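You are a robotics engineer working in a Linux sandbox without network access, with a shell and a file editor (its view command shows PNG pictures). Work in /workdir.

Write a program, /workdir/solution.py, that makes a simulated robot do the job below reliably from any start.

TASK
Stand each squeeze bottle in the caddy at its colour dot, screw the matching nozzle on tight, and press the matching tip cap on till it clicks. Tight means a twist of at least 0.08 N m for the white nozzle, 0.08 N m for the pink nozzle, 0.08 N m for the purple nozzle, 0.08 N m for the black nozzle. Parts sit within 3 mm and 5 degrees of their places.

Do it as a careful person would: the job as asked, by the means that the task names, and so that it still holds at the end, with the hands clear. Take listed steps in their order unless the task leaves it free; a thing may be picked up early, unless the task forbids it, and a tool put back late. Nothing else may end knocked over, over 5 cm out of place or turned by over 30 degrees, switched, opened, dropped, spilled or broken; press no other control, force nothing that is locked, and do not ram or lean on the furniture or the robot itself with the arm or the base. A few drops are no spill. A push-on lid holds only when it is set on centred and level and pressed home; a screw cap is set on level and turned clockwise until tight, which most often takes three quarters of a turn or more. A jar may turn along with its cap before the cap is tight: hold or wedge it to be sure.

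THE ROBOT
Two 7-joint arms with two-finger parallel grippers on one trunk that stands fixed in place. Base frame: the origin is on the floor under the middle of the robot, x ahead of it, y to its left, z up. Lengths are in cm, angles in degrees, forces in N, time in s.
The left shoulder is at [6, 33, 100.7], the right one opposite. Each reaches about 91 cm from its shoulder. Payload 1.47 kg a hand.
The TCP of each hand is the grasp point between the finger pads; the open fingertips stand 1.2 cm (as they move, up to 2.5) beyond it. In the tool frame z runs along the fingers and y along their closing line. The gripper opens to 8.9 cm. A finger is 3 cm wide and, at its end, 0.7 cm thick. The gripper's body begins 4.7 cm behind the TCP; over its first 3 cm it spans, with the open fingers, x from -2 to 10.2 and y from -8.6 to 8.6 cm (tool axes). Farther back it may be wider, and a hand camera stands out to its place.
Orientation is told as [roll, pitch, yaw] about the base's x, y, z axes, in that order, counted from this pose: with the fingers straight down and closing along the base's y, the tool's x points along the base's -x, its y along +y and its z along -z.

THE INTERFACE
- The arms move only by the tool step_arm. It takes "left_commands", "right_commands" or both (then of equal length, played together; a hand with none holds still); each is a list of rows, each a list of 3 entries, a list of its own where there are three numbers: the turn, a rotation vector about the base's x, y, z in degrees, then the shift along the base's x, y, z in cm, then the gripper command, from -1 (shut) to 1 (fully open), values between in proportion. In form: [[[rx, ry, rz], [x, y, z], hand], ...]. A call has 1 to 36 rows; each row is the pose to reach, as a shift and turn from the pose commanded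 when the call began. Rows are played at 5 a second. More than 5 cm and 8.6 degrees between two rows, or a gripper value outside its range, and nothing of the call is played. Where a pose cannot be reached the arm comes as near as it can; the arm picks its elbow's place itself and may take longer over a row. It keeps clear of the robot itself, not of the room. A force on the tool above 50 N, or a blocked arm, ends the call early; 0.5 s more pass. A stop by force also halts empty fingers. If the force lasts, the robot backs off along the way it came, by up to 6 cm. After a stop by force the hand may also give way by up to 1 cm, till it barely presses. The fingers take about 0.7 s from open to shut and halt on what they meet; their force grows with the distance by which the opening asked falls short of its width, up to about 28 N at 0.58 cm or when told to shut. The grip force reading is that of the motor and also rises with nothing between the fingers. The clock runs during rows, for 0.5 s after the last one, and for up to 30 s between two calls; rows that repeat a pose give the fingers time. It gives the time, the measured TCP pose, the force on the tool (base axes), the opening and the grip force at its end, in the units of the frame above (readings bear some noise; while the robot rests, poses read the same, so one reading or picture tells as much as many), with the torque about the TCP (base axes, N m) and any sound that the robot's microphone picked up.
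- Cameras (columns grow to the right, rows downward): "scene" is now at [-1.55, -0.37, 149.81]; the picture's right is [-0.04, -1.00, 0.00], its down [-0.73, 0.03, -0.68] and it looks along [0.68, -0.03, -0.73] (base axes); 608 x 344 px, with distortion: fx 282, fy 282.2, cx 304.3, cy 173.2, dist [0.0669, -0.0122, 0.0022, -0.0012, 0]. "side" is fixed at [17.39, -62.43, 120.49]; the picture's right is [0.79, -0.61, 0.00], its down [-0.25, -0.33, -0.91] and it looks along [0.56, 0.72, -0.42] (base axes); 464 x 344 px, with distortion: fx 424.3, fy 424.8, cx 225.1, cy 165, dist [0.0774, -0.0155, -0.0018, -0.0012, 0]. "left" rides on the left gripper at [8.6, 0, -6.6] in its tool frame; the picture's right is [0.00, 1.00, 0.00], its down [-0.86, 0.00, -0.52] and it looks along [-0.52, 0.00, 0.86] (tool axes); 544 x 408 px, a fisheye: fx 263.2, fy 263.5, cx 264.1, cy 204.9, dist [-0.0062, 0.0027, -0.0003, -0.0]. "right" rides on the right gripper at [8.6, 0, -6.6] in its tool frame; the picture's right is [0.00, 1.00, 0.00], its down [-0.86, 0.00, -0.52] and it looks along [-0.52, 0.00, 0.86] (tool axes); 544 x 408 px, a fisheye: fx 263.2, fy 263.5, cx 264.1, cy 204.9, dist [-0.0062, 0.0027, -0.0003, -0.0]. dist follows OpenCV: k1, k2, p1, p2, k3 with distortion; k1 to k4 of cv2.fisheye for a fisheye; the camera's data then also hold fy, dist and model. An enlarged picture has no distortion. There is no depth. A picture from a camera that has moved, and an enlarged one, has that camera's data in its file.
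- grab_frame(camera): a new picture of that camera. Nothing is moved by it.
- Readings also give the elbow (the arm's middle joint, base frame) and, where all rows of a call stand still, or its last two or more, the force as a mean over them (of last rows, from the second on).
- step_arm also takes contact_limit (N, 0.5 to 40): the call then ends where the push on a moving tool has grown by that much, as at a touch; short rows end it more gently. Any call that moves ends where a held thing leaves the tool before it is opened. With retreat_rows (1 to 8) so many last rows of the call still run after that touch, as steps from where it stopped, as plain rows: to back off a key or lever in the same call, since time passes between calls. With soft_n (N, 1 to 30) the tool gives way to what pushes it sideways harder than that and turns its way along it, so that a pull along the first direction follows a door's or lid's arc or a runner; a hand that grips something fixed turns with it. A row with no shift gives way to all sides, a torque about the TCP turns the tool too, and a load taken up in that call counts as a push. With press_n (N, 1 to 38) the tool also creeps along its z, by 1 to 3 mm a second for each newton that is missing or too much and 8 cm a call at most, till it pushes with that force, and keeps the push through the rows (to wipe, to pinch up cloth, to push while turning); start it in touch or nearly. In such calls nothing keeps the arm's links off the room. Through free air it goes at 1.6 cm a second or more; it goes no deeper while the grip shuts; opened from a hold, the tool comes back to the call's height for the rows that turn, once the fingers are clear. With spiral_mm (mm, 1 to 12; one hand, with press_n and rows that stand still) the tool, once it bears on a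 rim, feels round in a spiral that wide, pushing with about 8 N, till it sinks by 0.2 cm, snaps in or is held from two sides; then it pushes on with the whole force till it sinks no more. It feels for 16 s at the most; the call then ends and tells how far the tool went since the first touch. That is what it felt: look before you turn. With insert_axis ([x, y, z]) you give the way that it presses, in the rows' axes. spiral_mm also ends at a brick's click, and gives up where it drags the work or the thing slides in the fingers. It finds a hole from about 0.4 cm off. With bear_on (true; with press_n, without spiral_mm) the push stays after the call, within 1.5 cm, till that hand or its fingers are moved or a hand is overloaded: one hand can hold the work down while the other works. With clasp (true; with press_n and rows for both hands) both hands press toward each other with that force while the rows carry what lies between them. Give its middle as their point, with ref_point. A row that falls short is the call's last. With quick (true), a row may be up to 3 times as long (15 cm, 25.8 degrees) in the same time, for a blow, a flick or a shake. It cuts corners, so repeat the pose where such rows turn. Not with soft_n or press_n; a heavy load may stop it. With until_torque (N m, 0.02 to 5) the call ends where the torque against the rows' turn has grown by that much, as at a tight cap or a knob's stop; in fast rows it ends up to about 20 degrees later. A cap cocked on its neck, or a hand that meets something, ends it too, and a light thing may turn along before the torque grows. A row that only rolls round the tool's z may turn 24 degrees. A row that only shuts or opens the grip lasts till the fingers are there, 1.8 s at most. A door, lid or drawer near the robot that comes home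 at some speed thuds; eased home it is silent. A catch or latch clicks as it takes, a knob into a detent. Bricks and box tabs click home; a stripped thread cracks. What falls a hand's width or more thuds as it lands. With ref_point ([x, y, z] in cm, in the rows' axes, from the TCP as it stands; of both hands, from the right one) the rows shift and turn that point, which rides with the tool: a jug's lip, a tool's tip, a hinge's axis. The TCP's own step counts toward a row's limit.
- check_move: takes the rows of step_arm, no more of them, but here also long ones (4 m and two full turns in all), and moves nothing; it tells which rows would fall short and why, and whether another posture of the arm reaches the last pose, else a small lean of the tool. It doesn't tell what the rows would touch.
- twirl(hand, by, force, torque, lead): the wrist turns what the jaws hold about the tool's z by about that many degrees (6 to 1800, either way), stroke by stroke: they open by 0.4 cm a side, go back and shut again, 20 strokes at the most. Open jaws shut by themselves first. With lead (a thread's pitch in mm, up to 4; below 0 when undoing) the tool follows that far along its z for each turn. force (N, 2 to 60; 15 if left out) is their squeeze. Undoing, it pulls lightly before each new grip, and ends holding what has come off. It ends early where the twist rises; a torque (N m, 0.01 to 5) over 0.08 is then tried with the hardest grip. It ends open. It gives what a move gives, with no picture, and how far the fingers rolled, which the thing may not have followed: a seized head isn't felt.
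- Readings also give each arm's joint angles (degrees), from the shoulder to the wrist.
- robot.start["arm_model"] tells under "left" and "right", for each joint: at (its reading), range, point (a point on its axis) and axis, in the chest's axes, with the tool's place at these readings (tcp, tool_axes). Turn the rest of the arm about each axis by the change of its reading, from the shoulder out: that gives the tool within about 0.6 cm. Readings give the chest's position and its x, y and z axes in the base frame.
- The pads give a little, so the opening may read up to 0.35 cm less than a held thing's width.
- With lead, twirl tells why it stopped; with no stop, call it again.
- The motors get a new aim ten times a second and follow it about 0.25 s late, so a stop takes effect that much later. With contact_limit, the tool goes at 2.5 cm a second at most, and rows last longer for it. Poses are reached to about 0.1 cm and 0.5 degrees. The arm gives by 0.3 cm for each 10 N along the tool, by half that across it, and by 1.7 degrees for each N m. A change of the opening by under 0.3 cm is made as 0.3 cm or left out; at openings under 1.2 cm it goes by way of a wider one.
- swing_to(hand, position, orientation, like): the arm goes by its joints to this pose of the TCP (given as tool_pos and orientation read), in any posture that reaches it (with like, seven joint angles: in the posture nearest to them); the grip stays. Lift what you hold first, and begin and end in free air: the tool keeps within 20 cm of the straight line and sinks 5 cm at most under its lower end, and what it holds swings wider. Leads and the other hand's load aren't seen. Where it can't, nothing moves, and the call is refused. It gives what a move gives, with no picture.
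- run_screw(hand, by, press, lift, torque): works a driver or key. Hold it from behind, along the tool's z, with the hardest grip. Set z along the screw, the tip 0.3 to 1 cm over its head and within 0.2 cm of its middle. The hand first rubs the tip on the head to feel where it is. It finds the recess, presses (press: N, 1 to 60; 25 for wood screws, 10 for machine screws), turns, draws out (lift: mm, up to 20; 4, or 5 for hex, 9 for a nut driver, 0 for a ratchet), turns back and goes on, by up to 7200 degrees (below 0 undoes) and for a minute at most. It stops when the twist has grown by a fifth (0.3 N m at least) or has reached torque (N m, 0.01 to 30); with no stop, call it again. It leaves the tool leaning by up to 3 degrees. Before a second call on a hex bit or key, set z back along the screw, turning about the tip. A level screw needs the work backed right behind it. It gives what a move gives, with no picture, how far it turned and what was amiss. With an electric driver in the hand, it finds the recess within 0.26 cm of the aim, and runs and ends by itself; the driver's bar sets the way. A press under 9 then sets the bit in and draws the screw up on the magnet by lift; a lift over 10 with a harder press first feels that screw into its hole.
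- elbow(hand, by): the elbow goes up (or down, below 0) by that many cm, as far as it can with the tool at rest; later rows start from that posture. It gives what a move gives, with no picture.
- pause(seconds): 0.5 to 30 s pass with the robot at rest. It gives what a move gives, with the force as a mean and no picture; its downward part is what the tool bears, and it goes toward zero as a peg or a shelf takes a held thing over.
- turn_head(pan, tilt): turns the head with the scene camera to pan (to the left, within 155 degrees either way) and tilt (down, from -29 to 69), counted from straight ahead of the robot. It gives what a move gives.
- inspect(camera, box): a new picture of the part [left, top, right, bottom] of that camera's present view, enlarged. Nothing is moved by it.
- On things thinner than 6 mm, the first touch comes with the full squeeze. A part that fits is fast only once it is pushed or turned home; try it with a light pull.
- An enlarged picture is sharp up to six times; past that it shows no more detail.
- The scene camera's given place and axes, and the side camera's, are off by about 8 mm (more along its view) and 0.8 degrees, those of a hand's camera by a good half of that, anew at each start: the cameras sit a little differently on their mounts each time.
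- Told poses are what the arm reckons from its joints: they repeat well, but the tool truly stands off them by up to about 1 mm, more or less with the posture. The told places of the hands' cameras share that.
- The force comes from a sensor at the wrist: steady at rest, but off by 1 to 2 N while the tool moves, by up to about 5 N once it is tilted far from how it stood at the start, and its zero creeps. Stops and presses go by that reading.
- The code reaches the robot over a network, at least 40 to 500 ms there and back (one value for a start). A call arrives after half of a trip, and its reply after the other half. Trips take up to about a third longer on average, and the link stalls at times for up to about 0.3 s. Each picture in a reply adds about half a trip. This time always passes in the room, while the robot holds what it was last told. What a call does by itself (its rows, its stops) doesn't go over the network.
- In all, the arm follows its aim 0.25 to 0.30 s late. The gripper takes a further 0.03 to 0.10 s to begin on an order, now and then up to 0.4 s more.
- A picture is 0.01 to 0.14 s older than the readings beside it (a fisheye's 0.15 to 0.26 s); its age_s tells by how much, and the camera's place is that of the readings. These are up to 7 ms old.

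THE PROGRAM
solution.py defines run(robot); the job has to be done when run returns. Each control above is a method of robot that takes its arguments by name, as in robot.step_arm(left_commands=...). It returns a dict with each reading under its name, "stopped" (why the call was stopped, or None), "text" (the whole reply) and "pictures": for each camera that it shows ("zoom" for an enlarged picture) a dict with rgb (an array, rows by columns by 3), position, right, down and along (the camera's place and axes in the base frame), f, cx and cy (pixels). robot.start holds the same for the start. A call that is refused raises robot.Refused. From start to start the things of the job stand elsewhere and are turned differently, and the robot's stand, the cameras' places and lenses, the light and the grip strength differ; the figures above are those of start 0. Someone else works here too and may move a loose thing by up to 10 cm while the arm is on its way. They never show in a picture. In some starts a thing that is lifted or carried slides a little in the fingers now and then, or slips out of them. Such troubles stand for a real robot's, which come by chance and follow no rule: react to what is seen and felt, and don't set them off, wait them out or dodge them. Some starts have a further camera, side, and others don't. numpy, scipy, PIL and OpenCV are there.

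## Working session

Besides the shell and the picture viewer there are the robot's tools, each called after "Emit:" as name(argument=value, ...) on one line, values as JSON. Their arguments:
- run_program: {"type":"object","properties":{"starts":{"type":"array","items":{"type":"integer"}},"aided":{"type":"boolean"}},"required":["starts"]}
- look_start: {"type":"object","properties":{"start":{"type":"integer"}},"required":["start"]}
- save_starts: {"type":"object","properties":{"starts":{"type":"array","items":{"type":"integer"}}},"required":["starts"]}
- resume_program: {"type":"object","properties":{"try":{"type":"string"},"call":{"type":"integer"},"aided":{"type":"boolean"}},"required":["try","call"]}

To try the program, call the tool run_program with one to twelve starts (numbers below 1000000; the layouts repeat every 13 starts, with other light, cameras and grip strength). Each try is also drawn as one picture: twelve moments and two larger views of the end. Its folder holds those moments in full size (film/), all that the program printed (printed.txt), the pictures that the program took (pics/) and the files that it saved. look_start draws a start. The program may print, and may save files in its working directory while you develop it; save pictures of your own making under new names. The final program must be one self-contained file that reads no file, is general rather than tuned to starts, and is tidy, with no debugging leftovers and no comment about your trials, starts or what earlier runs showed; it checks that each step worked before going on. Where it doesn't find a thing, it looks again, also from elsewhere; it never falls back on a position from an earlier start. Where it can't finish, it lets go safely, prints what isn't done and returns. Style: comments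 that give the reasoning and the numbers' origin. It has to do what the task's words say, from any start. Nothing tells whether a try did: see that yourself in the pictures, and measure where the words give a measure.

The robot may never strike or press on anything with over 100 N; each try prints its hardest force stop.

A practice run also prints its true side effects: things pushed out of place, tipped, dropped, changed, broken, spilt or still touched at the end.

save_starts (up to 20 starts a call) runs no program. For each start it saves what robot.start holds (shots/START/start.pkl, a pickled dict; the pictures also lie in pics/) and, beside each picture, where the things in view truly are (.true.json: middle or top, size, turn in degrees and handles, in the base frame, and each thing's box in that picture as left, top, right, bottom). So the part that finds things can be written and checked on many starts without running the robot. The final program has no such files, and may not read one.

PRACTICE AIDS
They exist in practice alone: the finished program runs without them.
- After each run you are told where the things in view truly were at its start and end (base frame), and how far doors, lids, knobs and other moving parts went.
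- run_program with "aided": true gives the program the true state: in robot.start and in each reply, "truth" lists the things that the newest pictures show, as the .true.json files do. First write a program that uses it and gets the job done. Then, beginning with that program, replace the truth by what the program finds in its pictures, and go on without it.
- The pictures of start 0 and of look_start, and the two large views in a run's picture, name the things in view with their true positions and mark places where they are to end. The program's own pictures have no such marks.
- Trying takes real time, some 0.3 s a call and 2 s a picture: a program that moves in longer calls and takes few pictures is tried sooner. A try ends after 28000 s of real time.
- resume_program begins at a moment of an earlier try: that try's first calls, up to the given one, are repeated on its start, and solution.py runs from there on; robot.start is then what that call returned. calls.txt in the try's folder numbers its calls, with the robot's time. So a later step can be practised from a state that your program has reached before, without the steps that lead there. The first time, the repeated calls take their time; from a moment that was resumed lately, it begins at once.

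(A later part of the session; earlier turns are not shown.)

```bash
cd /workdir && cat src/g_hand.py src/x_log.py ev.py
```

```text
# ---------------------------------------------------------------- an arm with its hand and camera

# The hand camera as it is meant to be mounted: its right, down and along axes and its place, in the tool frame.
MOUNT = pose(np.array([[0, 1, 0], [-0.8557, 0, -0.5174], [-0.5174, 0, 0.8557]]).T, [8.6, 0, -6.6])
# Openings, and the boxes of the camera's picture that show the fingers at them.
FINGER_BOXES = {FULL_OPEN: [(80, 235, 200, 355), (335, 235, 455, 355)], 5.0: [(165, 215, 365, 355)], 1.5: [(204, 215, 324, 335)]}


def apart(A, B):
    """How far two poses differ: centimetres and degrees."""
    return math.dist(A[:3, 3], B[:3, 3]), np.linalg.norm(rotvec(A[:3, :3] @ B[:3, :3].T))


class Arm:
    def __init__(self, robot, hand):
        self.robot, self.hand = robot, hand
        self.kin = Kinematics(robot.start, hand)
        self.lens = robot.start["pictures"][hand]
        self.mount = None           # the camera's true pose in the tool frame
        self.opening = FULL_OPEN    # as ordered
        self.held = None            # the kind of part in the jaws, and its pose in the tool frame
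        self.read(robot.start)

    def read(self, reply, aim=None):
        def get(name):
            return np.array(reply[f"{self.hand}_{name}"])

        self.T = pose(Rotation.from_euler("xyz", get("orientation"), degrees=True).as_matrix() @ DOWN, get("tool_pos"))
        self.q, self.width, self.torque = get("joint angles"), float(get("grip_width")), get("wrist_torque")
        self.force = get("mean force" if f"{self.hand}_mean force" in reply else "contact_force")
        self.stopped, self.text = reply["stopped"], reply["text"]
        # Rows count from the pose last ordered. A stop resets that; else the arm ends within a millimetre of it, by
        # chance on either side, so only a little of the difference is taken up.
        self.aim = self.T if aim is None or self.stopped else between(aim, self.T, 0.25)
        if self.held is not None and self.width < 1.5 * self.held[0].radius:
            kind, self.held = self.held[0], None
            raise Trouble(f"the {kind.name} is no longer between the fingers")

    def play(self, poses, **options):
        rows = [[rotvec(T[:3, :3] @ self.aim[:3, :3].T).tolist(), (T[:3, 3] - self.aim[:3, 3]).tolist(), self.opening / FULL_OPEN * 2 - 1]
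                for T in poses]
        try:
            self.read(self.robot.step_arm(**{f"{self.hand}_commands": rows}, **options), poses[-1])
        except self.robot.Refused as refusal:
            raise Trouble(f"the {self.hand} arm refuses a move: {refusal}") from None
        if self.stopped is not None and (not options or "blocked" in self.stopped):
            raise Trouble(f"the {self.hand} arm was stopped: {self.stopped}")

    def jaws(self, opening):
        self.opening = opening
        self.play([self.aim])

    def line(self, T, step=1.5, **options):
        """A straight move. It ends with two rows at rest, since a picture is up to 0.26 s older than its readings."""
        shift, turn = apart(self.aim, T)
        n = min(34, max(1, math.ceil(max(shift / step, turn / 6))))
        self.play([between(self.aim, T, min(1, i / n)) for i in range(1, n + 3)], **options)

    def reach(self, T):
        for _ in range(3):
            self.line(T)
            shift, turn = apart(self.T, T)
            if shift < 0.2 and turn < 1:
                return
        if shift > 0.4 or turn > 2.5:
            raise Trouble(f"the {self.hand} hand stays {shift:.1f} cm and {turn:.0f} degrees short of its aim")

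    def touches(self, T, step):
        """Go toward T, but stop at a touch; 3.5 N is just over what the force reading is off by in motion."""
        self.line(T, step, contact_limit=3.5)
        return self.stopped is not None

    def swing(self, q, splits=2):
        T = self.kin.tool_pose(q)
        with warnings.catch_warnings():
            warnings.simplefilter("ignore")         # a level tool has many equal sets of angles; any will do
            angles = Rotation.from_matrix(T[:3, :3] @ DOWN).as_euler("xyz", degrees=True)
        try:
            self.read(self.robot.swing_to(hand=self.hand, position=T[:3, 3].tolist(), orientation=angles.tolist(), like=q.tolist()), T)
        except self.robot.Refused:
            if not splits:
                raise Trouble(f"the {self.hand} arm refuses a swing") from None
            self.swing((self.q + q) / 2, splits - 1)
            self.swing(q, splits - 1)
        if self.stopped is not None:
            raise Trouble(f"the {self.hand} arm was stopped on its way")

    def screens(self):
        return [(self.T, finger_shape(self.width) + knuckles(self.width))]

    def zoom(self, box, camera):
        return View(self.robot.inspect(camera=self.hand, box=[int(b) for b in box])["pictures"]["zoom"], camera)

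    def look(self, point, radius):
        """An enlarged picture of what lies within `radius` of the point. A box under 92 pixels shows no more detail."""
        camera, lens = self.T @ self.mount, self.lens
        x, y, z = apply(np.linalg.inv(camera), point)
        middle = [lens["cx"], lens["cy"]] + lens["f"] * math.atan2(math.hypot(x, y), z) * unit(np.array([x, y]))
        half = np.clip(lens["f"] * math.atan2(radius, math.hypot(x, y, z)), 46, 190)
        middle = middle.clip(half, np.array(lens["rgb"].shape[1::-1]) - half)
        return self.zoom([*(middle - half), *(middle + half)], camera)

    def calibrate(self):
        """The camera sits up to 1 cm off its told place; find it from how it sees the fingers at three openings."""
        views = []
        for opening, boxes in FINGER_BOXES.items():
            self.jaws(opening)
            self.line(self.aim)
            views += [(self.zoom(box, MOUNT), self.width) for box in boxes]
        T = np.eye(4)
        for shift, turn in ((1.3, 0), (0.4, 1.2), (0.1, 0.5)):
            sights = [(view, finger_shape(w), [(T, [cuboid((-2, 2), (-8, 8), (-9, tip_reach(w) - 3.05))])]) for view, w in views]
            T, score = fit(T, sights, np.eye(3) * shift, np.eye(3) * turn if turn else ())
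        if score < 0.4:
            raise Trouble(f"the {self.hand} camera does not show the fingers clearly")
        self.mount = np.linalg.inv(T) @ MOUNT

    def grip(self, kind, T):
        """Shut the jaws on the part at T. The pads bring it to the middle, and square to themselves."""
        self.jaws(0)
        if abs(self.width - 2 * kind.radius) > 0.25:
            width = self.width
            self.jaws(2 * kind.radius + 1.4)
            raise Trouble(f"the jaws shut to {width:.2f} cm, which is not a {kind.name}'s width")
        self.held = kind, pinched(kind, self.T, T)

    def release(self):
        if self.held is not None:
            kind, self.held = self.held[0], None
            self.jaws(2 * kind.radius + 0.8)

    def review_grip(self):
        """See how the part sits between the pads, where it may have slid or swung. Returns how far it has moved."""
        kind, grip = self.held
        T, (x, y, z) = self.T @ grip, self.T[:3, :3].T
        view = self.look(apply(T, kind.middle), 0.6 * kind.length + 1)
        T, _ = fit(T, [(view, kind.shape, self.screens())], [x * 0.6, z * 0.6], [y * 12], UP * GRIP_AT[kind][0])
        self.held = kind, np.linalg.inv(self.T) @ T
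        return apart(grip, self.held[1])

    def twist(self, point):
        """The torque on the tool about the upright through that point."""
        return self.torque[2] + np.cross(self.T[:3, 3] - point, self.force)[2] / 100




# ================= dev layer (never in the final file)
import pickle, time, sys, os, copy, traceback
np.set_printoptions(precision=2,suppress=True,linewidth=200)
EV=[]; LOG=open('log.txt','w'); TR={}; N=[0]; T0=time.time(); LIMIT=[int(x) for x in open('/workdir/limit.txt').read().split()]
def log(*a): print(f'{N[0]:4d}',*a,file=LOG,flush=True)
_print=print
def print(*a,**k):
    if 'file' not in k: log('>>>',*a)
    _print(*a,**k)
def tkey(t): return (t['centre'],t['yaw'],t['tilt'],t['foot_top_z'])
class Proxy:
    def __init__(s,r): s.r=r; s.Refused=r.Refused; s.start=r.start; s.note(r.start)
    def note(s,r):
        for t in r.get('truth') or []:
            if any(k in t['name'] for k in ('squeeze','nozzle','tip cap','caddy')): TR[t['name']]=t
    def __getattr__(s,name):
        def call(**k):
            N[0]+=1
            if N[0]>LIMIT[0] or time.time()-T0>LIMIT[1]: raise SystemError('dev limit')
            try: r=getattr(s.r,name)(**k)
            except s.Refused as e: log(name,'REFUSED',str(e)[:200]); raise
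            s.note(r); s.last=r; h=k.get('hand') or k.get('camera') or ('left' if 'left_commands' in k else 'right')
            EV.append(('call',N[0],name,{a:b for a,b in k.items() if 'commands' not in a},{a:b for a,b in r.items() if a not in('pictures',)}))
            extra=[l[:170] for l in r['text'].split('\n') if l and not l.startswith(('left_','right_','chest','head','t:','right joints','left joints','stops so','truth'))]
            if name!='inspect':
                g=lambda n:np.array(r[f'{h}_{n}'])
                log(f"{r['t']:.0f}s",name[:2],h[0],len(k.get(h+'_commands',[])),g('tool_pos'),'w',g('grip_width'),'F',np.array(r.get(h+'_mean force',g('contact_force'))),'Mz',g('wrist_torque')[2],
                    ('dq %.0f'%np.abs(g('joint angles')-k['like']).max()) if 'like' in k else '',{a:b for a,b in k.items() if a in('contact_limit','until_torque')} or '',extra or '')
            return r
        return call
_zoom=Arm.zoom
def zoom(s,box,camera):
    v=_zoom(s,box,camera); v.n=N[0]; EV.append(('view',N[0],camera.copy(),s.T.copy(),s.width,s.hand,s.robot.last.get('truth'))); v.truth=s.robot.last.get('truth') or []
    return v
Arm.zoom=zoom
_fit=fit
def fit(T,sights,shifts,turns=(),pivot=(0,0,0)):
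    R,sc=_fit(T,sights,shifts,turns,pivot); fr=sys._getframe(1); who=fr.f_code.co_name; shape=sights[0][1]
    kind=next((k for k in (BOTTLE,NOZZLE,CAP) if k.shape is shape),None); nm=kind.name if kind else 'caddy' if shape is CADDY_MARKS else 'finger'
    if who!='recognise':
        EV.append(('fit',N[0],who,nm,T,R,sc,[(v.n,[(a,[p.points for p in ps]) for a,ps in scr]) for v,_,scr in sights],np.array(shifts),np.array(turns),pivot))
        log('   fit',who,nm,'%.2f'%sc,'moved %.2f %.1f'%apart(T,R),terr(sights[-1][0],kind,R) if nm!='finger' else '')
    return R,sc
def terr(v,kind,T):
    mid=apply(T,kind.middle) if kind else T[:3,3]+UP*1.6
    ts=[t for t in v.truth if (kind.name if kind else 'caddy') in t['name']]
    if not ts: return ''
    t=min(ts,key=lambda t:math.dist(t['centre'],mid)); tilt=math.degrees(math.acos(np.clip(T[2,2],-1,1)))
    return f"{t['name']} err {mid-t['centre']} tilt {tilt:.1f}/{t['tilt']} yaw {wrap(azimuth(T[:3,0] if tilt<45 else T[:3,2])-t['yaw'],90):.1f}"
_rec=recognise
def recognise(view,mask,kind,spot,screens=()):
    sc,T=_rec(view,mask,kind,spot,screens); EV.append(('rec',view.n,kind.name,spot,sc,T)); log('   rec',view.n,kind.name,spot,'%.2f'%sc,terr(view,kind,T) if T is not None else '')
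    return sc,T
KINDS={k.name:k for k in (BOTTLE,NOZZLE,CAP)}
def state(j):
    sc=j.scene
    return dict(n=N[0],start=j.start0,arm=j.arm.hand,arms={h:(a.mount,a.opening,a.held and (a.held[0].name,a.held[1])) for h,a in j.arms.items()},wood=j.wood,tight=set(j.tight),
        scene=copy.deepcopy({k:v for k,v in vars(sc).items() if k not in('view','masks','built','clutter')}),built={c:[(k.name,T) for k,T in p] for c,p in sc.built.items()})
def wrapm(name):
    f=getattr(Job,name)
    def g(j,*a,**k):
        if name in('survey','screw'): EV.append(('state',N[0],name,state(j)))
        log('==',name,*[getattr(x,'name',x) for x in a if isinstance(x,(str,Kind,int))]); t=time.time()
        try: return f(j,*a,**k)
        except Trouble: raise
        except Exception: log(traceback.format_exc()); raise
    setattr(Job,name,g)
for _n in ('survey','pick','place','screw','put_down','park','let_go'): wrapm(_n)
_init=Job.__init__
def init(j,robot):
    st=None
    if 'arm_model' not in robot.start:
        tr,n=open('/workdir/resume.txt').read().split()[:2]
        st=[e[3] for e in pickle.load(open(f'/workdir/runs/{tr}/ev.pkl','rb')) if e[0]=='state' and e[1]==int(n)][-1]
        robot.start={**st['start'],**robot.start,'pictures':st['start']['pictures']}; N[0]=st['n']
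    _init(j,robot); j.start0={k:robot.start[k] for k in('arm_model','chest axes','chest position')}
    j.start0['pictures']={h:{**robot.start['pictures'][h],'rgb':np.broadcast_to(np.uint8(0),(408,544,1))} for h in('left','right')}
    if st:
        j.arm=j.arms[st['arm']]; j.wood=st['wood']; j.tight=st['tight']; vars(j.scene).update(st['scene']); j.scene.built={c:[(KINDS[k],T) for k,T in p] for c,p in st['built'].items()}
        for h,(m,o,held) in st['arms'].items(): a=j.arms[h]; a.mount=m; a.opening=o; a.held=held and (KINDS[held[0]],held[1])
        j.work=lambda:[j.fit_all(k) for k in (BOTTLE,NOZZLE,CAP)]
Job.__init__=init
_run=run
def run(robot):
    t=time.time()
    try: _run(Proxy(robot))
    finally:
        pickle.dump(EV,open('ev.pkl','wb')); print(f'{N[0]} calls, {time.time()-t:.0f}s real, cpu {time.process_time():.0f}s')
exec(open('/workdir/lib.py').read())
def load(run):
    global EV,RUN,CALLS; RUN=run; EV=pickle.load(open(f'/workdir/runs/{run}/ev.pkl','rb')); CALLS={e[1]:e for e in EV if e[0]=='call'}; return EV
def state(n): return [e[3] for e in EV if e[0]=='state' and e[1]<=n][-1]
KINDS={k.name:k for k in (BOTTLE,NOZZLE,CAP)}
def scene_at(n):
    st=state(n); sc=Scene(); vars(sc).update(st['scene']); sc.built={c:[(KINDS[k],T) for k,T in p] for c,p in st['built'].items()}
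    return sc,{h:Kinematics(st['start'],h) for h in ('left','right')},st
def view(n):
    views=[e for e in EV if e[0]=='view']; k=[e[1] for e in views].index(n); e=views[k]
    f=sorted(glob.glob(f'/workdir/runs/{RUN}/pics/*_zoom.png'),key=lambda f:int(f.split('/')[-1].split('_')[0]))[k][:-4]
    p=json.load(open(f+'.json')); p['rgb']=np.array(Image.open(f+'.png').convert('RGB'))
    v=View(p,e[2]); v.T,v.width,v.hand,v.truth=e[3:7]; v.n=n; return v
def qs(n,h): return np.array(CALLS[n][4][h+'_joint angles'])
def fits(a=0,b=1e9): return [e for e in EV if e[0]=='fit' and a<=e[1]<=b]
SH={'caddy':CADDY_MARKS,**{k:v.shape for k,v in KINDS.items()}}
def drawfit(e,s=1,gamma=.7):
    n,scr=e[7][-1]; return draw(view(n),[(e[5],SH[e[3]],[(a,[Piece(p) for p in ps]) for a,ps in scr])],s,gamma)
```

```bash
cd /workdir && cat src/h_job.py
```

```text
# ---------------------------------------------------------------- the job

TRIES = 6               # for each part
PITCH = 0.3             # of the nozzles' thread
RUN_DOWN = 0.75         # how far a nozzle sinks from being set on to being tight: two and a half turns
TIGHT = 0.18            # N m: the 0.08 asked for, and five times the torque reading's noise
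# How far over its seat a part first meets the rim of the pocket, the neck or the tip; and how far over it it may stop.
ENTRY = {BOTTLE: (2.3, 0.4), NOZZLE: (0.4, 0.25), CAP: (1.15, 0.45)}


class Job:
    def __init__(self, robot):
        self.arms = {hand: Arm(robot, hand) for hand in ("left", "right")}
        self.arm = None             # the one at work; the other is parked
        self.scene = Scene()
        self.planner = Planner(self.scene, {hand: arm.kin for hand, arm in self.arms.items()})
        self.wood = None            # the table's colour
        self.known = {}             # (kind, colour): the pose of a loose nozzle or cap
        self.tight = set()

    # -------- getting about

    def room(self, blocks=None):
        arm, = (arm for arm in self.arms.values() if arm is not self.arm)
        centres, radii, _, _ = arm.kin.balls(arm.q)
        hand = hand_balls(arm.width)
        other = np.vstack([centres[0], apply(arm.T, hand[:, :3])]), np.r_[radii, hand[:, 3]]
        return Room(self.arm.kin, self.scene.blocks() if blocks is None else blocks, self.arm.width, self.arm.held, other)

    def go(self, goal, stances=None, blocks=None):
        """Bring the tool to `goal`. A swing may end in another posture than the one asked for: then plan anew."""
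        arm, room = self.arm, self.room(blocks)
        stances = stances or room.stances([goal])
        for _ in range(4):
            hops = room.route(arm.q, goal, stances, arm.held is not None) if stances else None
            if hops is None:
                break
            for q in hops:
                arm.swing(q)
                if np.abs(arm.q - q).max() > 15:
                    break
            else:
                return arm.reach(goal)
        raise Trouble(f"the {arm.hand} arm finds no clear way")

    def park(self):
        side = 1 if self.arm.hand == "left" else -1
        self.go(pose(tool_axes(20 * side, 15), [33, 48 * side, 110]))

    def overlook(self, x, y, lean):
        """Hold the camera 42 cm over the table."""
        R = tool_axes(0, lean)
        self.go(pose(R, [x, y, TABLE + 42] - R @ MOUNT[:3, 3]))

    def use(self, hand):
        if self.arms[hand] is not self.arm:
            self.park()
            self.arm = self.arms[hand]
        if self.arm.mount is None:
            self.overlook(60, 0, 55)        # with the bright table behind the dark fingers
            self.arm.calibrate()
        return self.arm

    # -------- looking

    def survey(self, aside):
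        """Look at the whole table, from a little aside if something was missed before."""
        scene, arm = self.scene, self.use(self.arm.hand)
        y = 8 if scene.left is None else scene.left - 26
        self.overlook(59, y + aside, 22)
        arm.jaws(FULL_OPEN)
        view = arm.look([62, y, TABLE], 40)
        middle = view.project([(x, y + across, TABLE) for x in range(54, 73) for across in range(-12, 13)])
        self.wood = np.median(sample(view.smooth, middle[None])[0], axis=0)
        scene.update(view, self.wood, grown(silhouette(view, *arm.screens()[0]), 3))
        self.known = {(kind, colour): T for (kind, colour), T in self.known.items() if match(view, scene.masks[colour], T, kind) > 0.3}

    def colour_mask(self, view, colour):
        """Close-ups are exposed differently, so judge by the wood that they show themselves."""
        wood = tints(view.smooth, self.wood)["wood"]
        return tints(view.smooth, np.median(view.smooth[wood], axis=0) if wood.mean() > 0.15 else self.wood)[colour]

    def find(self, kind, colour):
        """The pose of a loose part, or None; the hand is where the survey was taken."""
        def examine(spot):
            view = self.arm.look(spot, 5)
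            return recognise(view, self.colour_mask(view, colour), kind, spot, self.scene.standing())

        if kind is BOTTLE:
            return self.scene.bottles.get(colour)
        if (kind, colour) not in self.known:
            T = self.scene.best(kind, colour, examine, 0.64)
            if T is not None:
                self.known[kind, colour] = T
        return self.known.get((kind, colour))

    def close_look(self, kind, colour, T):
        """The pose of a loose part from the hand just over it."""
        spot = apply(T, kind.middle)
        view = self.arm.look(spot, 0.6 * kind.length + 1.5)
        screens = self.arm.screens() + self.scene.standing()
        turns = [UP * 10] if kind is BOTTLE or tilt_of(T) == 90 else []
        T, edges = fit(T, [(view, kind.shape, screens)], FLAT * 0.8, turns, kind.middle)
        if edges < 0.35:
            raise Trouble(f"the {colour} {kind.name} is not where it was")
        return T

    def sight(self, level, colour):
        """A close-up of the caddy (level -1) or of a part in it, as `fit` takes it."""
        arm, scene = self.arm, self.scene
        screens = arm.screens() + ([(arm.T @ arm.held[1], arm.held[0].shape)] if arm.held else [])
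        if level < 0:
            return arm.look(scene.seat(colour)[:3, 3] + UP * 2, 8), CADDY_MARKS, screens + scene.standing()
        kind, T = scene.built[colour][level]
        screens += [part for part in scene.standing() if part[0] is not T] + [(scene.caddy, CADDY_BODY)]
        return arm.look(apply(T, UP * kind.length * 0.7), 0.4 * kind.length + 1.8), kind.shape, screens

    def locate(self, level, colour, sights, rise=0.06):
        """Correct the pose of the caddy (level -1) or of a part in it."""
        scene = self.scene
        kind, T = scene.built[colour][level] if level >= 0 else (None, scene.caddy)
        found, edges = fit(T, sights, [*FLAT * 0.6, UP * rise], [UP * (5 if kind else 1)] if level < 1 else [])
        if edges < 0.3:
            raise Trouble(f"the {colour} {kind.name if kind else 'pocket'} is not seen in its place")
        if kind:
            scene.built[colour][level] = kind, found
        else:
            scene.caddy = found

    # -------- moving parts

    def pick(self, kind, colour, T, hand, tool, opening, stances):
        arm = self.use(hand)
        self.known.pop((kind, colour), None)
        arm.jaws(opening)
        self.go(shifted(tool, UP * HOVER), stances)
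        seen = self.close_look(kind, colour, T)
        tool = seen @ np.linalg.inv(T) @ tool
        arm.reach(shifted(tool, UP * HOVER))
        try:
            if arm.touches(tool, 0.4):
                raise Trouble(f"the fingers touched something on their way down to the {colour} {kind.name}")
            arm.grip(kind, seen)
            self.scene.take(colour, apply(T, kind.middle))
            arm.line(shifted(tool, UP * 3))
        except Trouble:
            arm.jaws(opening)
            arm.line(shifted(tool, UP * HOVER))
            raise

    def put_down(self, kind, rests):
        """Set the held part on the table, at the first of these poses that can be reached."""
        arm = self.arm
        for rest in rests:
            ways = self.planner.settings(arm.hand, kind, rest, arm.held[1], self.scene.blocks())
            if ways:
                tool, stances = min(ways, key=lambda way: effort(arm.q, way[1]))
                self.go(shifted(tool, UP * HOVER), stances)
                arm.line(shifted(tool, UP * 1.5))
                arm.touches(shifted(tool, -UP * 0.2), 0.15)
                arm.release()
                return arm.line(shifted(tool, UP * HOVER))
        raise Trouble(f"there is no place to put the {kind.name} down")

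    def place(self, kind, colour):
        """Carry the held part to its place and lower it till it sits; a cap is then pressed home."""
        arm, (entry, play) = self.arm, ENTRY[kind]

        def tool_at(goal):
            """The tool's pose with the part in its place as now known, turned as the goal is."""
            now = self.planner.goal(kind, colour)
            turn = wrap(azimuth(now[:3, 0]) - azimuth(goal[:3, 0]), 90) if kind is BOTTLE else 0
            return pose(rot(UP * turn) @ goal[:3, :3], now[:3, 3]) @ np.linalg.inv(arm.held[1])

        for _ in range(5):
            ways = self.planner.placings(arm.hand, kind, colour, arm.held[1])
            if not ways:
                raise Trouble(f"the {colour} {kind.name} cannot reach its place as it is held")
            goal, stances = min(ways, key=lambda way: effort(arm.q, way[1]))
            self.go(approach(tool_at(goal))[0], stances)
            if arm.review_grip()[1] > 5:
                continue
            sights = [self.sight(kind.level - 1, colour)]
            self.locate(kind.level - 1, colour, sights)
            back, _, above, _ = approach(tool_at(goal))
            arm.reach(above)
            arm.review_grip()
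            self.locate(kind.level - 1, colour, sights + [self.sight(kind.level - 1, colour)])
            tool = tool_at(goal)
            arm.reach(shifted(tool, UP * (entry + 0.6)))
            arm.touches(shifted(tool, -UP * 0.6), 0.15)
            if arm.T[2, 3] - tool[2, 3] < play and (kind is not CAP or self.press_home()):
                self.scene.built[colour].append((kind, tool @ arm.held[1]))
                arm.release()
                arm.line(above)
                arm.line(back)
                return self.locate(kind.level, colour, [self.sight(kind.level, colour)])
            arm.line(above)
            arm.line(back)
        raise Trouble(f"the {colour} {kind.name} does not go into its place")

    def press_home(self):
        """Press on in steps of about 3 N till the cap clicks, which takes some 10 N."""
        arm, touch = self.arm, self.arm.force[2]
        for _ in range(12):
            if "snap" in arm.text or arm.force[2] - touch > 24:
                break
            arm.line(shifted(arm.aim, -UP * 0.3))
        return "snap" in arm.text

    def screw(self, colour):
        """Turn the nozzle clockwise, stroke by stroke, till it is tight. The square pocket keeps the bottle still."""
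        built = self.scene.built[colour]
        foot = built[0][1][:3, 3] + UP * (SEAT[NOZZLE] - RUN_DOWN + 0.15)
        plan = self.planner.strokes(colour, foot, self.arm.hand)
        if not plan:
            raise Trouble(f"there is no room to turn the {colour} nozzle")
        hand, lean, az, sweep, stances = plan
        arm = self.use(hand)
        arm.jaws(STROKE_OPENING)
        self.go(shifted(pinch(NOZZLE, foot, az, lean), UP * HOVER), stances)
        self.locate(1, colour, [self.sight(1, colour)])
        foot[:2] = built[1][1][:2, 3]
        start = pinch(NOZZLE, foot, az, lean)
        arm.reach(shifted(start, UP * HOVER))
        try:
            if arm.touches(start, 0.4):
                raise Trouble(f"the fingers touched something on their way down to the {colour} nozzle")
            total, twist = self.run_down(colour, start, foot, sweep)
        finally:
            arm.release()
            arm.line(shifted(arm.aim, UP * HOVER))
        built[1] = NOZZLE, pose(built[1][1][:3, :3], foot - UP * 0.15)
        self.locate(1, colour, [self.sight(1, colour)])
        print(f"{colour} nozzle: turned by {total:.0f} degrees, to a twist of {twist:.2f} N m")
        self.tight.add(colour)

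    def run_down(self, colour, start, foot, sweep):
        """Strokes from the pose `start` about the upright through `foot`; returns their sum and the twist reached."""
        def at(angle):
            return shifted(turned(start, -UP * angle, foot), -UP * PITCH * angle / 360)

        arm, total, met = self.arm, 0.0, False
        room = self.room(self.scene.blocks(without=colour))
        for _ in range(round(1600 / sweep)):
            if room.through(arm.q, [at(a) for a in np.linspace(0, sweep, 6)]) == math.inf:
                raise Trouble("the elbow has wandered, so that a stroke would not be clear")
            free = arm.twist(foot)
            arm.grip(NOZZLE, self.scene.built[colour][1][1])
            if met:
                # A stop by torque lets the arm go slack, so the twist is measured at rest; it grows 0.03 N m a degree.
                for angle in np.arange(2, 24, 2):
                    arm.play([at(angle)])
                    if arm.twist(foot) - free > TIGHT + 0.03:
                        break
            else:
                # Slowly near the end, since a stop takes effect a quarter of a second late.
                rows = math.ceil(sweep / (6 if total < 700 else 3))
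                arm.play([at(sweep * (i + 1) / rows) for i in range(rows)], until_torque=0.2)
            angle, twist, met = apart(arm.T, start)[1], arm.twist(foot), arm.stopped is not None
            total += angle
            arm.release()
            twist -= arm.twist(foot)
            if twist > TIGHT:
                return total, twist
            met = met or twist > TIGHT / 2
            arm.play([at(a) for a in np.linspace(angle, 0, 2 + int(angle / 8))[1:]])
        raise Trouble(f"the nozzle does not come tight in {total:.0f} degrees")

    # -------- the order of the work

    def due(self, kind, colour):
        """Whether this part is the next that its bottle lacks."""
        count = len(self.scene.built[colour])
        if kind is NOZZLE:
            return count in (1, 2) and colour not in self.tight
        return count == kind.level and (kind is BOTTLE or colour in self.tight)

    def choose(self, kind, colours):
        """The part that is easiest to take, which makes room round the others: (colour, pose, pick, halfway pose)."""
        poses = {colour: self.find(kind, colour) for colour in colours}
        poses = {colour: T for colour, T in poses.items() if T is not None}
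        blocks = {colour: self.scene.blocks(near=apply(T, kind.middle)) for colour, T in poses.items()}
        plans = {colour: self.planner.direct(kind, colour, T, blocks[colour], self.arm.hand) for colour, T in poses.items()}
        for colour in sorted(plans, key=lambda colour: plans[colour][0]):
            if plans[colour][0] < math.inf:
                return colour, poses[colour], plans[colour][1:], None
            plan = self.planner.detour(kind, colour, poses[colour], blocks[colour])
            if plan:
                return colour, poses[colour], plan[:4], plan[4]
        raise Trouble(f"no {' or '.join(colours)} {kind.name} is {'within reach' if poses else 'in sight'}")

    def fit_all(self, kind):
        tries, misses = dict.fromkeys(COLOURS, 0), 0
        while colours := [colour for colour in COLOURS if self.due(kind, colour) and tries[colour] < TRIES]:
            begun = [colour for colour in colours if len(self.scene.built[colour]) > kind.level]
            try:
                if begun:
                    colours = begun[:1]
                    self.screw(begun[0])
                    continue
                self.survey((0, 9, -9)[misses % 3])
                colour, T, plan, halfway = self.choose(kind, colours)
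                colours = [colour]
                self.pick(kind, colour, T, *plan)
                if halfway is None:
                    self.place(kind, colour)
                else:
                    self.put_down(kind, [halfway])
                print(f"{colour} {kind.name}: {'in place' if halfway is None else 'moved to where it can be taken'}")
            except Trouble as trouble:
                print(f"trouble: {trouble}")
                misses += 1
                self.let_go()
            finally:
                tries.update({colour: tries[colour] + 1 for colour in colours})

    def let_go(self):
        """Put down what the hand holds, on a free part of the table."""
        arm = self.arm
        if arm.held is not None:
            kind, grip = arm.held
            spots = self.planner.clearings(kind, self.scene.blocks())
            tilts = (0, 90) if grip[2, 2] < -0.5 else (90, 0)
            self.put_down(kind, [kind.resting(spot, az, tilt) for tilt in tilts for spot in spots for az in ((0, 45, -45, 90, -90, 180) if tilt else (0,))])

    def work(self):
        self.arm = self.arms["left"]
        self.use("right")
        for kind in (BOTTLE, NOZZLE, CAP):
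            self.fit_all(kind)

    def report(self):
        for colour, parts in self.scene.built.items():
            steps = {"bottle stood in the caddy": len(parts) > 0, "nozzle screwed tight": colour in self.tight, "tip cap pressed on": len(parts) > 2}
            undone = [step for step, done in steps.items() if not done]
            print(f"{colour}: NOT DONE: {', '.join(undone)}" if undone else f"{colour}: done")


def run(robot):
    job = Job(robot)
    for step in (job.work, job.let_go, job.park):
        try:
            step()
        except (Trouble, robot.Refused) as trouble:
            print(f"giving up: {trouble}")
    job.report()
```

```bash
cd /workdir && cat t9.py lg.sh ed.py lib.py; ls runs | tail -20
```

```text
exec(open('lib.py').read())
def layout(s):
    th={}
    for f in glob.glob(f'shots/{s}/pics/*.true.json'):
        for t in json.load(open(f))['things']: th.setdefault(t['name'],[]).append(t)
    return th
def park_pose(h):
    s=1 if h=='left' else -1; return pose(tool_axes(20*s,15),[33,48*s,110])
def sim(s,seed):
    rng=np.random.default_rng(seed); st=pickle.load(open(f'shots/{s}/start.pkl','rb')); th=layout(s)
    kins={h:Kinematics(st,h) for h in ('right','left')}; sc=Scene(); cup=max(th['green dosing cup'],key=lambda t:t['centre'][1])['centre']
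    sc.front=cup[0]-6.2; sc.left=cup[1]+52.3; c=th['bottle caddy'][0]; sc.caddy=pose(rot(UP*c['yaw']),[*c['centre'][:2],74]); sc.pocket=dict(zip(COLOURS,range(4))); sc.leaflet=pose(rot(UP*-90),[c['centre'][0]+7,c['centre'][1],74])
    fixed=[region(cup[0]-2.5,cup[0]+2.5,-90,cup[1]+2.5,78.7),region(cup[0]+4.5,cup[0]+11,-90,cup[1]-1,78.7),region(cup[0]+13,cup[0]+36,-90,cup[1]-.5,78.7)]
    parts={}
    for k,n in ((BOTTLE,'squeeze bottle'),(NOZZLE,'nozzle'),(CAP,'tip cap')):
        for col in COLOURS:
            t=th[f'{col} {n}'][0]; parts[k,col]=k.resting(t['centre'],t['yaw']+180*rng.integers(2)*(t['tilt']>45),0 if t['tilt']<45 else 90)
    def refresh():
        sc.bottles={c:T for (k,c),T in parts.items() if k is BOTTLE}
        sc.litter=fixed+[block(shifted(T,T[:3,:3]@k.middle),(k.length/2 if tilt_of(T)==90 else k.radius)+.3,k.radius+.3,74+(3.6 if k is NOZZLE else 1.7),.6) for (k,c),T in parts.items() if k is not BOTTLE]
    P=Planner(sc,kins); refresh(); q={h:Room(kins[h],sc.blocks(),8.9).stances([park_pose(h)])[0][1] for h in kins}; log=[]; at='right'
    def go(h,goal,stances,opening,blocks,held=None):
        t=time.time(); room=Room(kins[h],blocks,opening,held); hops=room.route(q[h],goal,stances,held is not None)
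        if hops is None: q[h]=stances[0][1]; return 'NOROUTE'
        tcp=kins[h].links(np.array(hops))[3]; z0=max(kins[h].links(q[h])[3][0,2],goal[2,3]); q[h]=hops[-1]
        return f'{len(hops)}'+(f'^{tcp[:,2].max()-z0:.0f}' if held and tcp[:,2].max()-z0>1.5 else '')
    def use(h):
        nonlocal at
        if h!=at:
            r=go(at,park_pose(at),Room(kins[at],sc.blocks(),8.9).stances([park_pose(at)]),5,sc.blocks()); at=h
            if r=='NOROUTE': log.append('NOPARK')
    for k in (BOTTLE,NOZZLE,CAP):
        todo=list(COLOURS); n=0
        while todo and n<9:
            n+=1; refresh(); t=time.time(); bl={c:sc.blocks(near=apply(parts[k,c],k.middle)) for c in todo}
            plans={c:P.direct(k,c,parts[k,c],bl[c],at) for c in todo}; c=min(todo,key=lambda c:plans[c][0]); T=parts[k,c]
            if plans[c][0]<math.inf:
                cost,h,tool,op,stn=plans[c]; use(h); r1=go(h,shifted(tool,UP*HOVER),stn,op,sc.blocks()); grip=pinched(k,tool,T)
                del parts[k,c]; refresh(); q[h]=kins[h].follow(q[h],shifted(tool,UP*3)); pl=P.placings(h,k,c,grip)
                for goal,stn in sorted(pl,key=lambda w:effort(q[h],w[1]))[:1]:
                    q0=q[h]; ps=approach(goal@np.linalg.inv(grip)); r2=go(h,ps[0],stn,2*k.radius,sc.blocks(),(k,grip))
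                    if r2!='NOROUTE': break
                    q[h]=q0
                for T2 in ps[1:3]: q[h]=kins[h].follow(q[h],T2) if r2!='NOROUTE' else q[h]
                sc.built[c].append((k,goal)); todo.remove(c); lam=math.degrees(math.acos(-grip[2,2]))
                log.append(f'{c[:2]}{k.name[0]}:{h[0]}{cost:.0f}/l{lam:.0f}/{r1},{r2}'+('n' if op<2*k.radius+1 else ''))
                if k is NOZZLE:
                    r=P.strokes(c,goal[:3,3]-UP*.6,h)
                    if not r: log.append('NOSTROKE')
                    else:
                        h,lean,az,sw,stn=r; use(h); log.append(f'[{h[0]} l{lean} {az}>{sw} {go(h,shifted(pinch(NOZZLE,goal[:3,3]-UP*.6,az,lean),UP*HOVER),stn,3.6,sc.blocks())}]')
                    sc.built[c][-1]=(k,shifted(goal,-UP*.75))
            else:
                for c in todo:
                    r=P.detour(k,c,parts[k,c],bl[c])
                    if r: break
                if not r: log.append(f'STUCK {k.name} {todo}'); break
                h,tool,op,stn,rest=r; use(h); r1=go(h,shifted(tool,UP*HOVER),stn,op,sc.blocks()); grip=pinched(k,tool,parts[k,c]); q[h]=kins[h].follow(q[h],shifted(tool,UP*3))
                tl,stn=min(P.settings(h,k,rest,grip,bl[c]),key=lambda w:effort(q[h],w[1]))
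                r2=go(h,shifted(tl,UP*HOVER),stn,2*k.radius,bl[c],(k,grip)); parts[k,c]=rest
                log.append(f'MOVE {c[:2]}{k.name[0]}:{h[0]}/{r1},{r2}/{time.time()-t:.0f}s')
    return log
if __name__=='__main__':
    for s in map(int,sys.argv[2:]):
        t=time.time(); log=sim(s,int(sys.argv[1])); print(s,f'{time.time()-t:.0f}s',' '.join(log),flush=True)
#!/bin/sh
# lg.sh RUN FROM TO : compact log
awk -v a=$2 -v b=$3 '$1>=a && $1<=b' /workdir/runs/$1/log.txt | sed 's/ F \[/F[/; s/   */ /g; s/(\(right\|left\) hand): the//; s/; the commanded.*//; s/{.until_torque.: /UT/; s/{.contact_limit.: /CL/; s/ squeeze//' | cut -c1-${4:-170}
def edit(f,*pairs):
    f='/workdir/'+f; s=open(f).read()
    for a,b in pairs:
        if isinstance(a,tuple):
            i=s.index(a[0]); j=s.index(a[1],i) if a[1] else len(s); s=s[:i]+b+s[j:]
        else:
            assert a in s,(f,a); s=s.replace(a,b)
    open(f,'w').write(s)
import pickle, glob, json, time, sys
from PIL import Image
for f in sorted(glob.glob('/workdir/src/[a-v]_*.py')): exec(compile(open(f).read(),f,'exec'))
np.set_printoptions(precision=2,suppress=True,linewidth=170)
import dev
def told(p): return pose(np.array([p['right'],p['down'],p['along']]).T,p['position'])
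def draw(view,items,s=1,gamma=1.0):
    im=(255*(view.rgb/255)**gamma).astype(np.uint8); im=cv2.resize(im,None,fx=s,fy=s,interpolation=cv2.INTER_CUBIC)
    for T,shape,screens,*col in items:
        p,n=outline(view,T,shape,screens); uv=view.project(apply(T,p))
        for u,v in ((uv+.5)*s-.5).round().astype(int): im[v:v+1+(s>1),u:u+1+(s>1)]=col[0] if col else (0,255,0)
    return im
def sheet(ims,out,cols=3,texts=None,size=None):
    if size: ims=[cv2.resize(i,(size,size*i.shape[0]//i.shape[1]),interpolation=cv2.INTER_AREA) for i in ims]
    h=max(i.shape[0] for i in ims); w=max(i.shape[1] for i in ims)
    M=np.zeros((h*-(-len(ims)//cols),w*min(cols,len(ims)),3),np.uint8)
    for k,i in enumerate(ims):
        y,x=k//cols*h,k%cols*w; M[y:y+i.shape[0],x:x+i.shape[1]]=i
        if texts: cv2.putText(M,texts[k],(x+3,y+13),0,0.42,(255,255,0),1,cv2.LINE_AA)
    Image.fromarray(M).save(out)
from scipy import optimize
def outline_idx(view,T,shape,screens=(),step=5):
    out=[];base=np.r_[0,np.cumsum([len(p.points) for p in shape])]; A=[];B=[];S=[];Nn=[]
    for k,piece in enumerate(shape):
        uv=view.project(apply(T,piece.points)); loop=cv2.convexHull(uv.astype(np.float32),returnPoints=False)[:,0]
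        sides=uv[np.roll(loop,-1)]-uv[loop]; ends=np.r_[0,np.cumsum(np.linalg.norm(sides,axis=1))]
        s=np.arange(step/2,ends[-1],step); i=np.searchsorted(ends,s)-1
        A+=[base[k]+loop[i]];B+=[base[k]+np.roll(loop,-1)[i]];S+=[(s-ends[i])/(ends[i+1]-ends[i])];Nn+=[unit(sides[i])[:,::-1]*[1,-1]]
    A,B,S,Nn=np.concatenate(A),np.concatenate(B),np.concatenate(S)[:,None],np.vstack(Nn)
    P=np.vstack([p.points for p in shape]); world=apply(T,P[A]*(1-S)+P[B]*S); seen=view.shows(view.project(world))
    for at,pieces in [(T,shape),*screens]:
        back=np.linalg.inv(at); eye,there=apply(back,view.eye),apply(back,world)
        for piece in pieces: seen[seen]=~piece.hides(eye,there[seen])
    return A[seen],B[seen],S[seen],Nn[seen]
def bundle(build,g,sig,obs,Ts,tsig,slacks=(8,6,4,3,2,2,1.5,1.5)):
    """obs: (pose index, view, arg, screens); build(g,arg)->list of point arrays"""
    g=np.array(g,float); g0=g.copy(); ng=len(g); Ts=list(Ts); sig=np.array(sig,float)
    for slack in slacks:
        H=np.diag(np.r_[1/sig**2,np.tile(1/np.array(tsig,float)**2,len(Ts))]); b=np.zeros(len(H)); b[:ng]=(g0-g)/sig**2; ws=[];rs=[]
        for k,view,arg,screens in obs:
            T=Ts[k]; A,B,S,Nn=outline_idx(view,T,[Piece(p) for p in build(g,arg)],screens)
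            def uvs(g,T):
                P=np.vstack(build(g,arg)); return view.project(apply(T,P[A]*(1-S)+P[B]*S))
            uv=uvs(g,T); J=[np.sum((uvs(g+d,T)-uv)*Nn,1)*1e3 for d in np.eye(ng)*1e-3]
            J+=[np.sum((uvs(g,shifted(turned(T,d[3:],T[:3,3]),d[:3]))-uv)*Nn,1)*1e3 for d in np.eye(6)*1e-3]
            J=np.array(J).T; clear,where=edges_across(view,uv,Nn,int(3*slack)+2)
            W=clear*np.exp(-.5*(where/slack)**2); w=W.max(1); m=where[np.arange(len(J)),W.argmax(1)]
            ix=np.r_[np.arange(ng),ng+6*k+np.arange(6)]; H[np.ix_(ix,ix)]+=(J.T*w)@J; b[ix]+=J.T@(w*m); ws+=[w];rs+=[m]
        x=np.linalg.solve(H,b); g+=x[:ng]
        Ts=[shifted(turned(T,d[3:],T[:3,3]),d[:3]) for T,d in zip(Ts,x[ng:].reshape(-1,6))]
        w=np.concatenate(ws);r=np.concatenate(rs)
    print('score',w.mean().round(3),'rms',np.sqrt((w*r*r).sum()/w.sum()).round(2))
    return g,np.sqrt(np.diag(np.linalg.inv(H)))[:ng],Ts
013_start4
013_start5
014_start0
014_start2
014_start3
015_start0
016_start1
016_start2
017_start100
017_start101
017_start102
017_start103
017_start104
017_start105
017_start106
017_start107
017_start108
017_start109
017_start110
017_start111
```

```bash
cd /workdir && grep -h "fit locate" runs/017_*/log.txt | awk '{k=$4; s=($4=="tip")?$6:$5; print k, s}' | sort -k1,1 -k2,2n | awk '{a[$1]=a[$1]" "$2; n[$1]++} END{for(k in a){m=split(a[k],v," "); printf "%s n=%d low:",k,m; for(i=1;i<=8;i++)printf " %s",v[i]; print " | 10%",v[int(m/10)+1],"med",v[int(m/2)]}}'; for w in close_look review_grip; do grep -h "fit $w" runs/017_*/log.txt | awk '{k=$4; s=($4=="tip")?$6:$5; print k, s}' | sort -k1,1 -k2,2n | awk -v w=$w '{a[$1]=a[$1]" "$2; n[$1]++} END{for(k in a){m=split(a[k],v," "); printf "%s %s n=%d low:",w,k,m; for(i=1;i<=8;i++)printf " %s",v[i]; print "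 | 10%",v[int(m/10)+1],"med",v[int(m/2)]}}'; done; grep -n "CL\|contact_limit" runs/017_start105/log.txt | head -30 | cut -c1-230
```

```text
tip n=41 low: 0.48 0.55 0.62 0.65 0.70 0.70 0.72 0.74 | 10% 0.70 med 0.79
caddy n=155 low: 0.07 0.79 0.79 0.80 0.80 0.80 0.80 0.81 | 10% 0.83 med 0.89
nozzle n=207 low: 0.38 0.44 0.50 0.52 0.52 0.53 0.53 0.54 | 10% 0.59 med 0.68
bottle n=126 low: 0.53 0.56 0.59 0.59 0.59 0.60 0.60 0.61 | 10% 0.62 med 0.72
close_look tip n=45 low: 0.50 0.54 0.58 0.62 0.64 0.66 0.69 0.69 | 10% 0.64 med 0.80
close_look nozzle n=43 low: 0.03 0.51 0.52 0.54 0.55 0.57 0.58 0.59 | 10% 0.55 med 0.70
close_look bottle n=53 low: 0.09 0.09 0.26 0.28 0.37 0.49 0.51 0.52 | 10% 0.49 med 0.64
review_grip tip n=82 low: 0.70 0.70 0.72 0.72 0.72 0.72 0.73 0.74 | 10% 0.74 med 0.80
review_grip nozzle n=86 low: 0.53 0.53 0.58 0.59 0.59 0.59 0.62 0.62 | 10% 0.63 med 0.71
review_grip bottle n=155 low: 0.66 0.67 0.68 0.68 0.68 0.69 0.69 0.70 | 10% 0.70 med 0.77
42:  36 57s st r 18 [53.94 25.83 80.33] w 5.03 F [ 0.5   0.07 -0.52] Mz 0.02  {'contact_limit': 3.5} 
55:  48 72s st r 26 [80.66  1.05 83.36] w 3.67 F [ 0.4 -0.7 -0.6] Mz 0.08  {'contact_limit': 3.5} ["stopped in row 7 (right hand): the force on the tool changed by as much as was asked; the commanded pose now lies on the row's lin
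66:  59 88s st r 26 [80.6   1.09 83.23] w 3.67 F [ 0.8 -0.5 -1.3] Mz 0.06  {'contact_limit': 3.5} ["stopped in row 8 (right hand): the force on the tool changed by as much as was asked; the commanded pose now lies on the row's lin
77:  70 103s st r 26 [80.62  1.08 83.17] w 3.67 F [ 0.7 -0.1 -1.9] Mz 0.01  {'contact_limit': 3.5} ["stopped in row 10 (right hand): the force on the tool changed by as much as was asked; the commanded pose now lies on the row's l
88:  81 118s st r 26 [80.63  1.11 83.29] w 3.67 F [ 0.6 -0.5 -0.9] Mz 0.06  {'contact_limit': 3.5} ["stopped in row 8 (right hand): the force on the tool changed by as much as was asked; the commanded pose now lies on the row's li
99:  92 134s st r 26 [80.61  1.12 83.29] w 3.67 F [-2.6 -1.4  2.2] Mz 0.09  {'contact_limit': 3.5} ["stopped in row 10 (right hand): the force on the tool changed by as much as was asked; the commanded pose now lies on the row's l
109:  99 148s st r 14 [55.39 21.02 80.39] w 3.67 F [ 0.84 -0.48  1.61] Mz 0.04  {'contact_limit': 3.5} 
134: 113 175s st r 17 [67.04 -8.06 80.25] w 5.07 F [ 1.02 -0.39 -0.09] Mz 0.08  {'contact_limit': 3.5} 
147: 125 191s st r 26 [79.84  7.12 83.22] w 3.67 F [ 1.  -0.1 -1.2] Mz 0.02  {'contact_limit': 3.5} ["stopped in row 11 (right hand): the force on the tool changed by as much as was asked; the commanded pose now lies on the row's 
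158: 136 207s st r 26 [79.8   7.07 83.19] w 3.67 F [ 1.  -0.5 -1.6] Mz 0.05  {'contact_limit': 3.5} ["stopped in row 11 (right hand): the force on the tool changed by as much as was asked; the commanded pose now lies on the row's 
169: 147 226s st r 26 [79.8   7.1  81.11] w 3.67 F [ 1.  -0.3  0.2] Mz 0.05  {'contact_limit': 3.5} ["stopped in row 24 (right hand): the force on the tool changed by as much as was asked; the commanded pose now lies on the row's 
193: 163 254s st r 18 [54.92 20.99 80.23] w 5.07 F [ 0.92 -0.27  0.23] Mz 0.03  {'contact_limit': 3.5} 
205: 174 269s st r 26 [80.24  1.08 83.23] w 3.67 F [ 0.5 -0.2 -0.5] Mz 0.03  {'contact_limit': 3.5} ["stopped in row 9 (right hand): the force on the tool changed by as much as was asked; the commanded pose now lies on the row's l
216: 185 285s st r 26 [80.16  1.11 83.18] w 3.67 F [ 0.5 -0.5 -1. ] Mz 0.07  {'contact_limit': 3.5} ["stopped in row 9 (right hand): the force on the tool changed by as much as was asked; the commanded pose now lies on the row's l
227: 196 300s st r 26 [80.17  1.1  83.18] w 3.67 F [ 0.8 -0.6 -1.1] Mz 0.07  {'contact_limit': 3.5} ["stopped in row 11 (right hand): the force on the tool changed by as much as was asked; the commanded pose now lies on the row's 
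238: 207 316s st r 26 [80.17  1.13 83.11] w 3.67 F [ 0.6 -0.4 -1. ] Mz 0.03  {'contact_limit': 3.5} ["stopped in row 11 (right hand): the force on the tool changed by as much as was asked; the commanded pose now lies on the row's 
249: 218 331s st r 26 [80.21  1.09 83.23] w 3.67 F [ 1.1  0.1 -0.9] Mz 0.0  {'contact_limit': 3.5} ["stopped in row 10 (right hand): the force on the tool changed by as much as was asked; the commanded pose now lies on the row's l
260: 226 348s st r 14 [55.01 18.   80.29] w 3.67 F [ 0.92 -1.06  1.71] Mz 0.06  {'contact_limit': 3.5} ["stopped in row 14 (right hand): the force on the tool changed by as much as was asked; the commanded pose now lies on the row
283: 239 373s st r 18 [55.41 17.99 80.37] w 5.07 F [ 0.73 -0.52  0.08] Mz 0.05  {'contact_limit': 3.5} 
296: 251 392s st r 26 [80.64  1.11 81.2 ] w 3.67 F [ 0.7 -0.3  0. ] Mz 0.03  {'contact_limit': 3.5} ["stopped in row 25 (right hand): the force on the tool changed by as much as was asked; the commanded pose now lies on the row's 
340: 284 445s st l 17 [56.24 -8.47 80.28] w 5.07 F [-0.2   0.19 -0.23] Mz -0.01  {'contact_limit': 3.5} 
355: 298 465s st l 26 [79.21 19.   83.11] w 3.67 F [-0.8  0.1 -0.9] Mz -0.01  {'contact_limit': 3.5} ["stopped in row 9 (left hand): the force on the tool changed by as much as was asked; the commanded pose now lies on the row's l
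366: 309 481s st l 26 [79.22 18.88 83.12] w 3.67 F [-0.7  0.1 -0.8] Mz -0.01  {'contact_limit': 3.5} ["stopped in row 11 (left hand): the force on the tool changed by as much as was asked; the commanded pose now lies on the row's 
377: 320 496s st l 26 [79.23 19.01 83.1 ] w 3.67 F [-0.3  0.1 -1.2] Mz 0.0  {'contact_limit': 3.5} ["stopped in row 10 (left hand): the force on the tool changed by as much as was asked; the commanded pose now lies on the row's li
388: 331 512s st l 26 [79.24 18.99 83.15] w 3.67 F [-0.7  0.2 -0.4] Mz -0.03  {'contact_limit': 3.5} ["stopped in row 9 (left hand): the force on the tool changed by as much as was asked; the commanded pose now lies on the row's l
399: 342 527s st l 26 [79.22 18.92 83.06] w 3.67 F [-0.7  0.2 -1.2] Mz 0.0  {'contact_limit': 3.5} ["stopped in row 9 (left hand): the force on the tool changed by as much as was asked; the commanded pose now lies on the row's lin
409: 349 542s st l 14 [62.5  -7.49 80.23] w 3.67 F [-0.36  0.41 -0.14] Mz -0.01  {'contact_limit': 3.5} 
434: 364 568s st l 17 [68.35 25.61 80.21] w 5.13 F [-0.17  0.06  0.07] Mz 0.02  {'contact_limit': 3.5} 
447: 376 585s st l 26 [79.49 13.   83.07] w 3.71 F [-0.3  0.2 -0.9] Mz 0.0  {'contact_limit': 3.5} ["stopped in row 11 (left hand): the force on the tool changed by as much as was asked; the commanded pose now lies on the row's li
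458: 387 604s st l 26 [79.5  12.96 81.01] w 3.71 F [-1.91  0.54  2.68] Mz -0.01  {'contact_limit': 3.5} ["stopped in row 26 (left hand): the force on the tool changed by as much as was asked; the commanded pose now lies on the row
```

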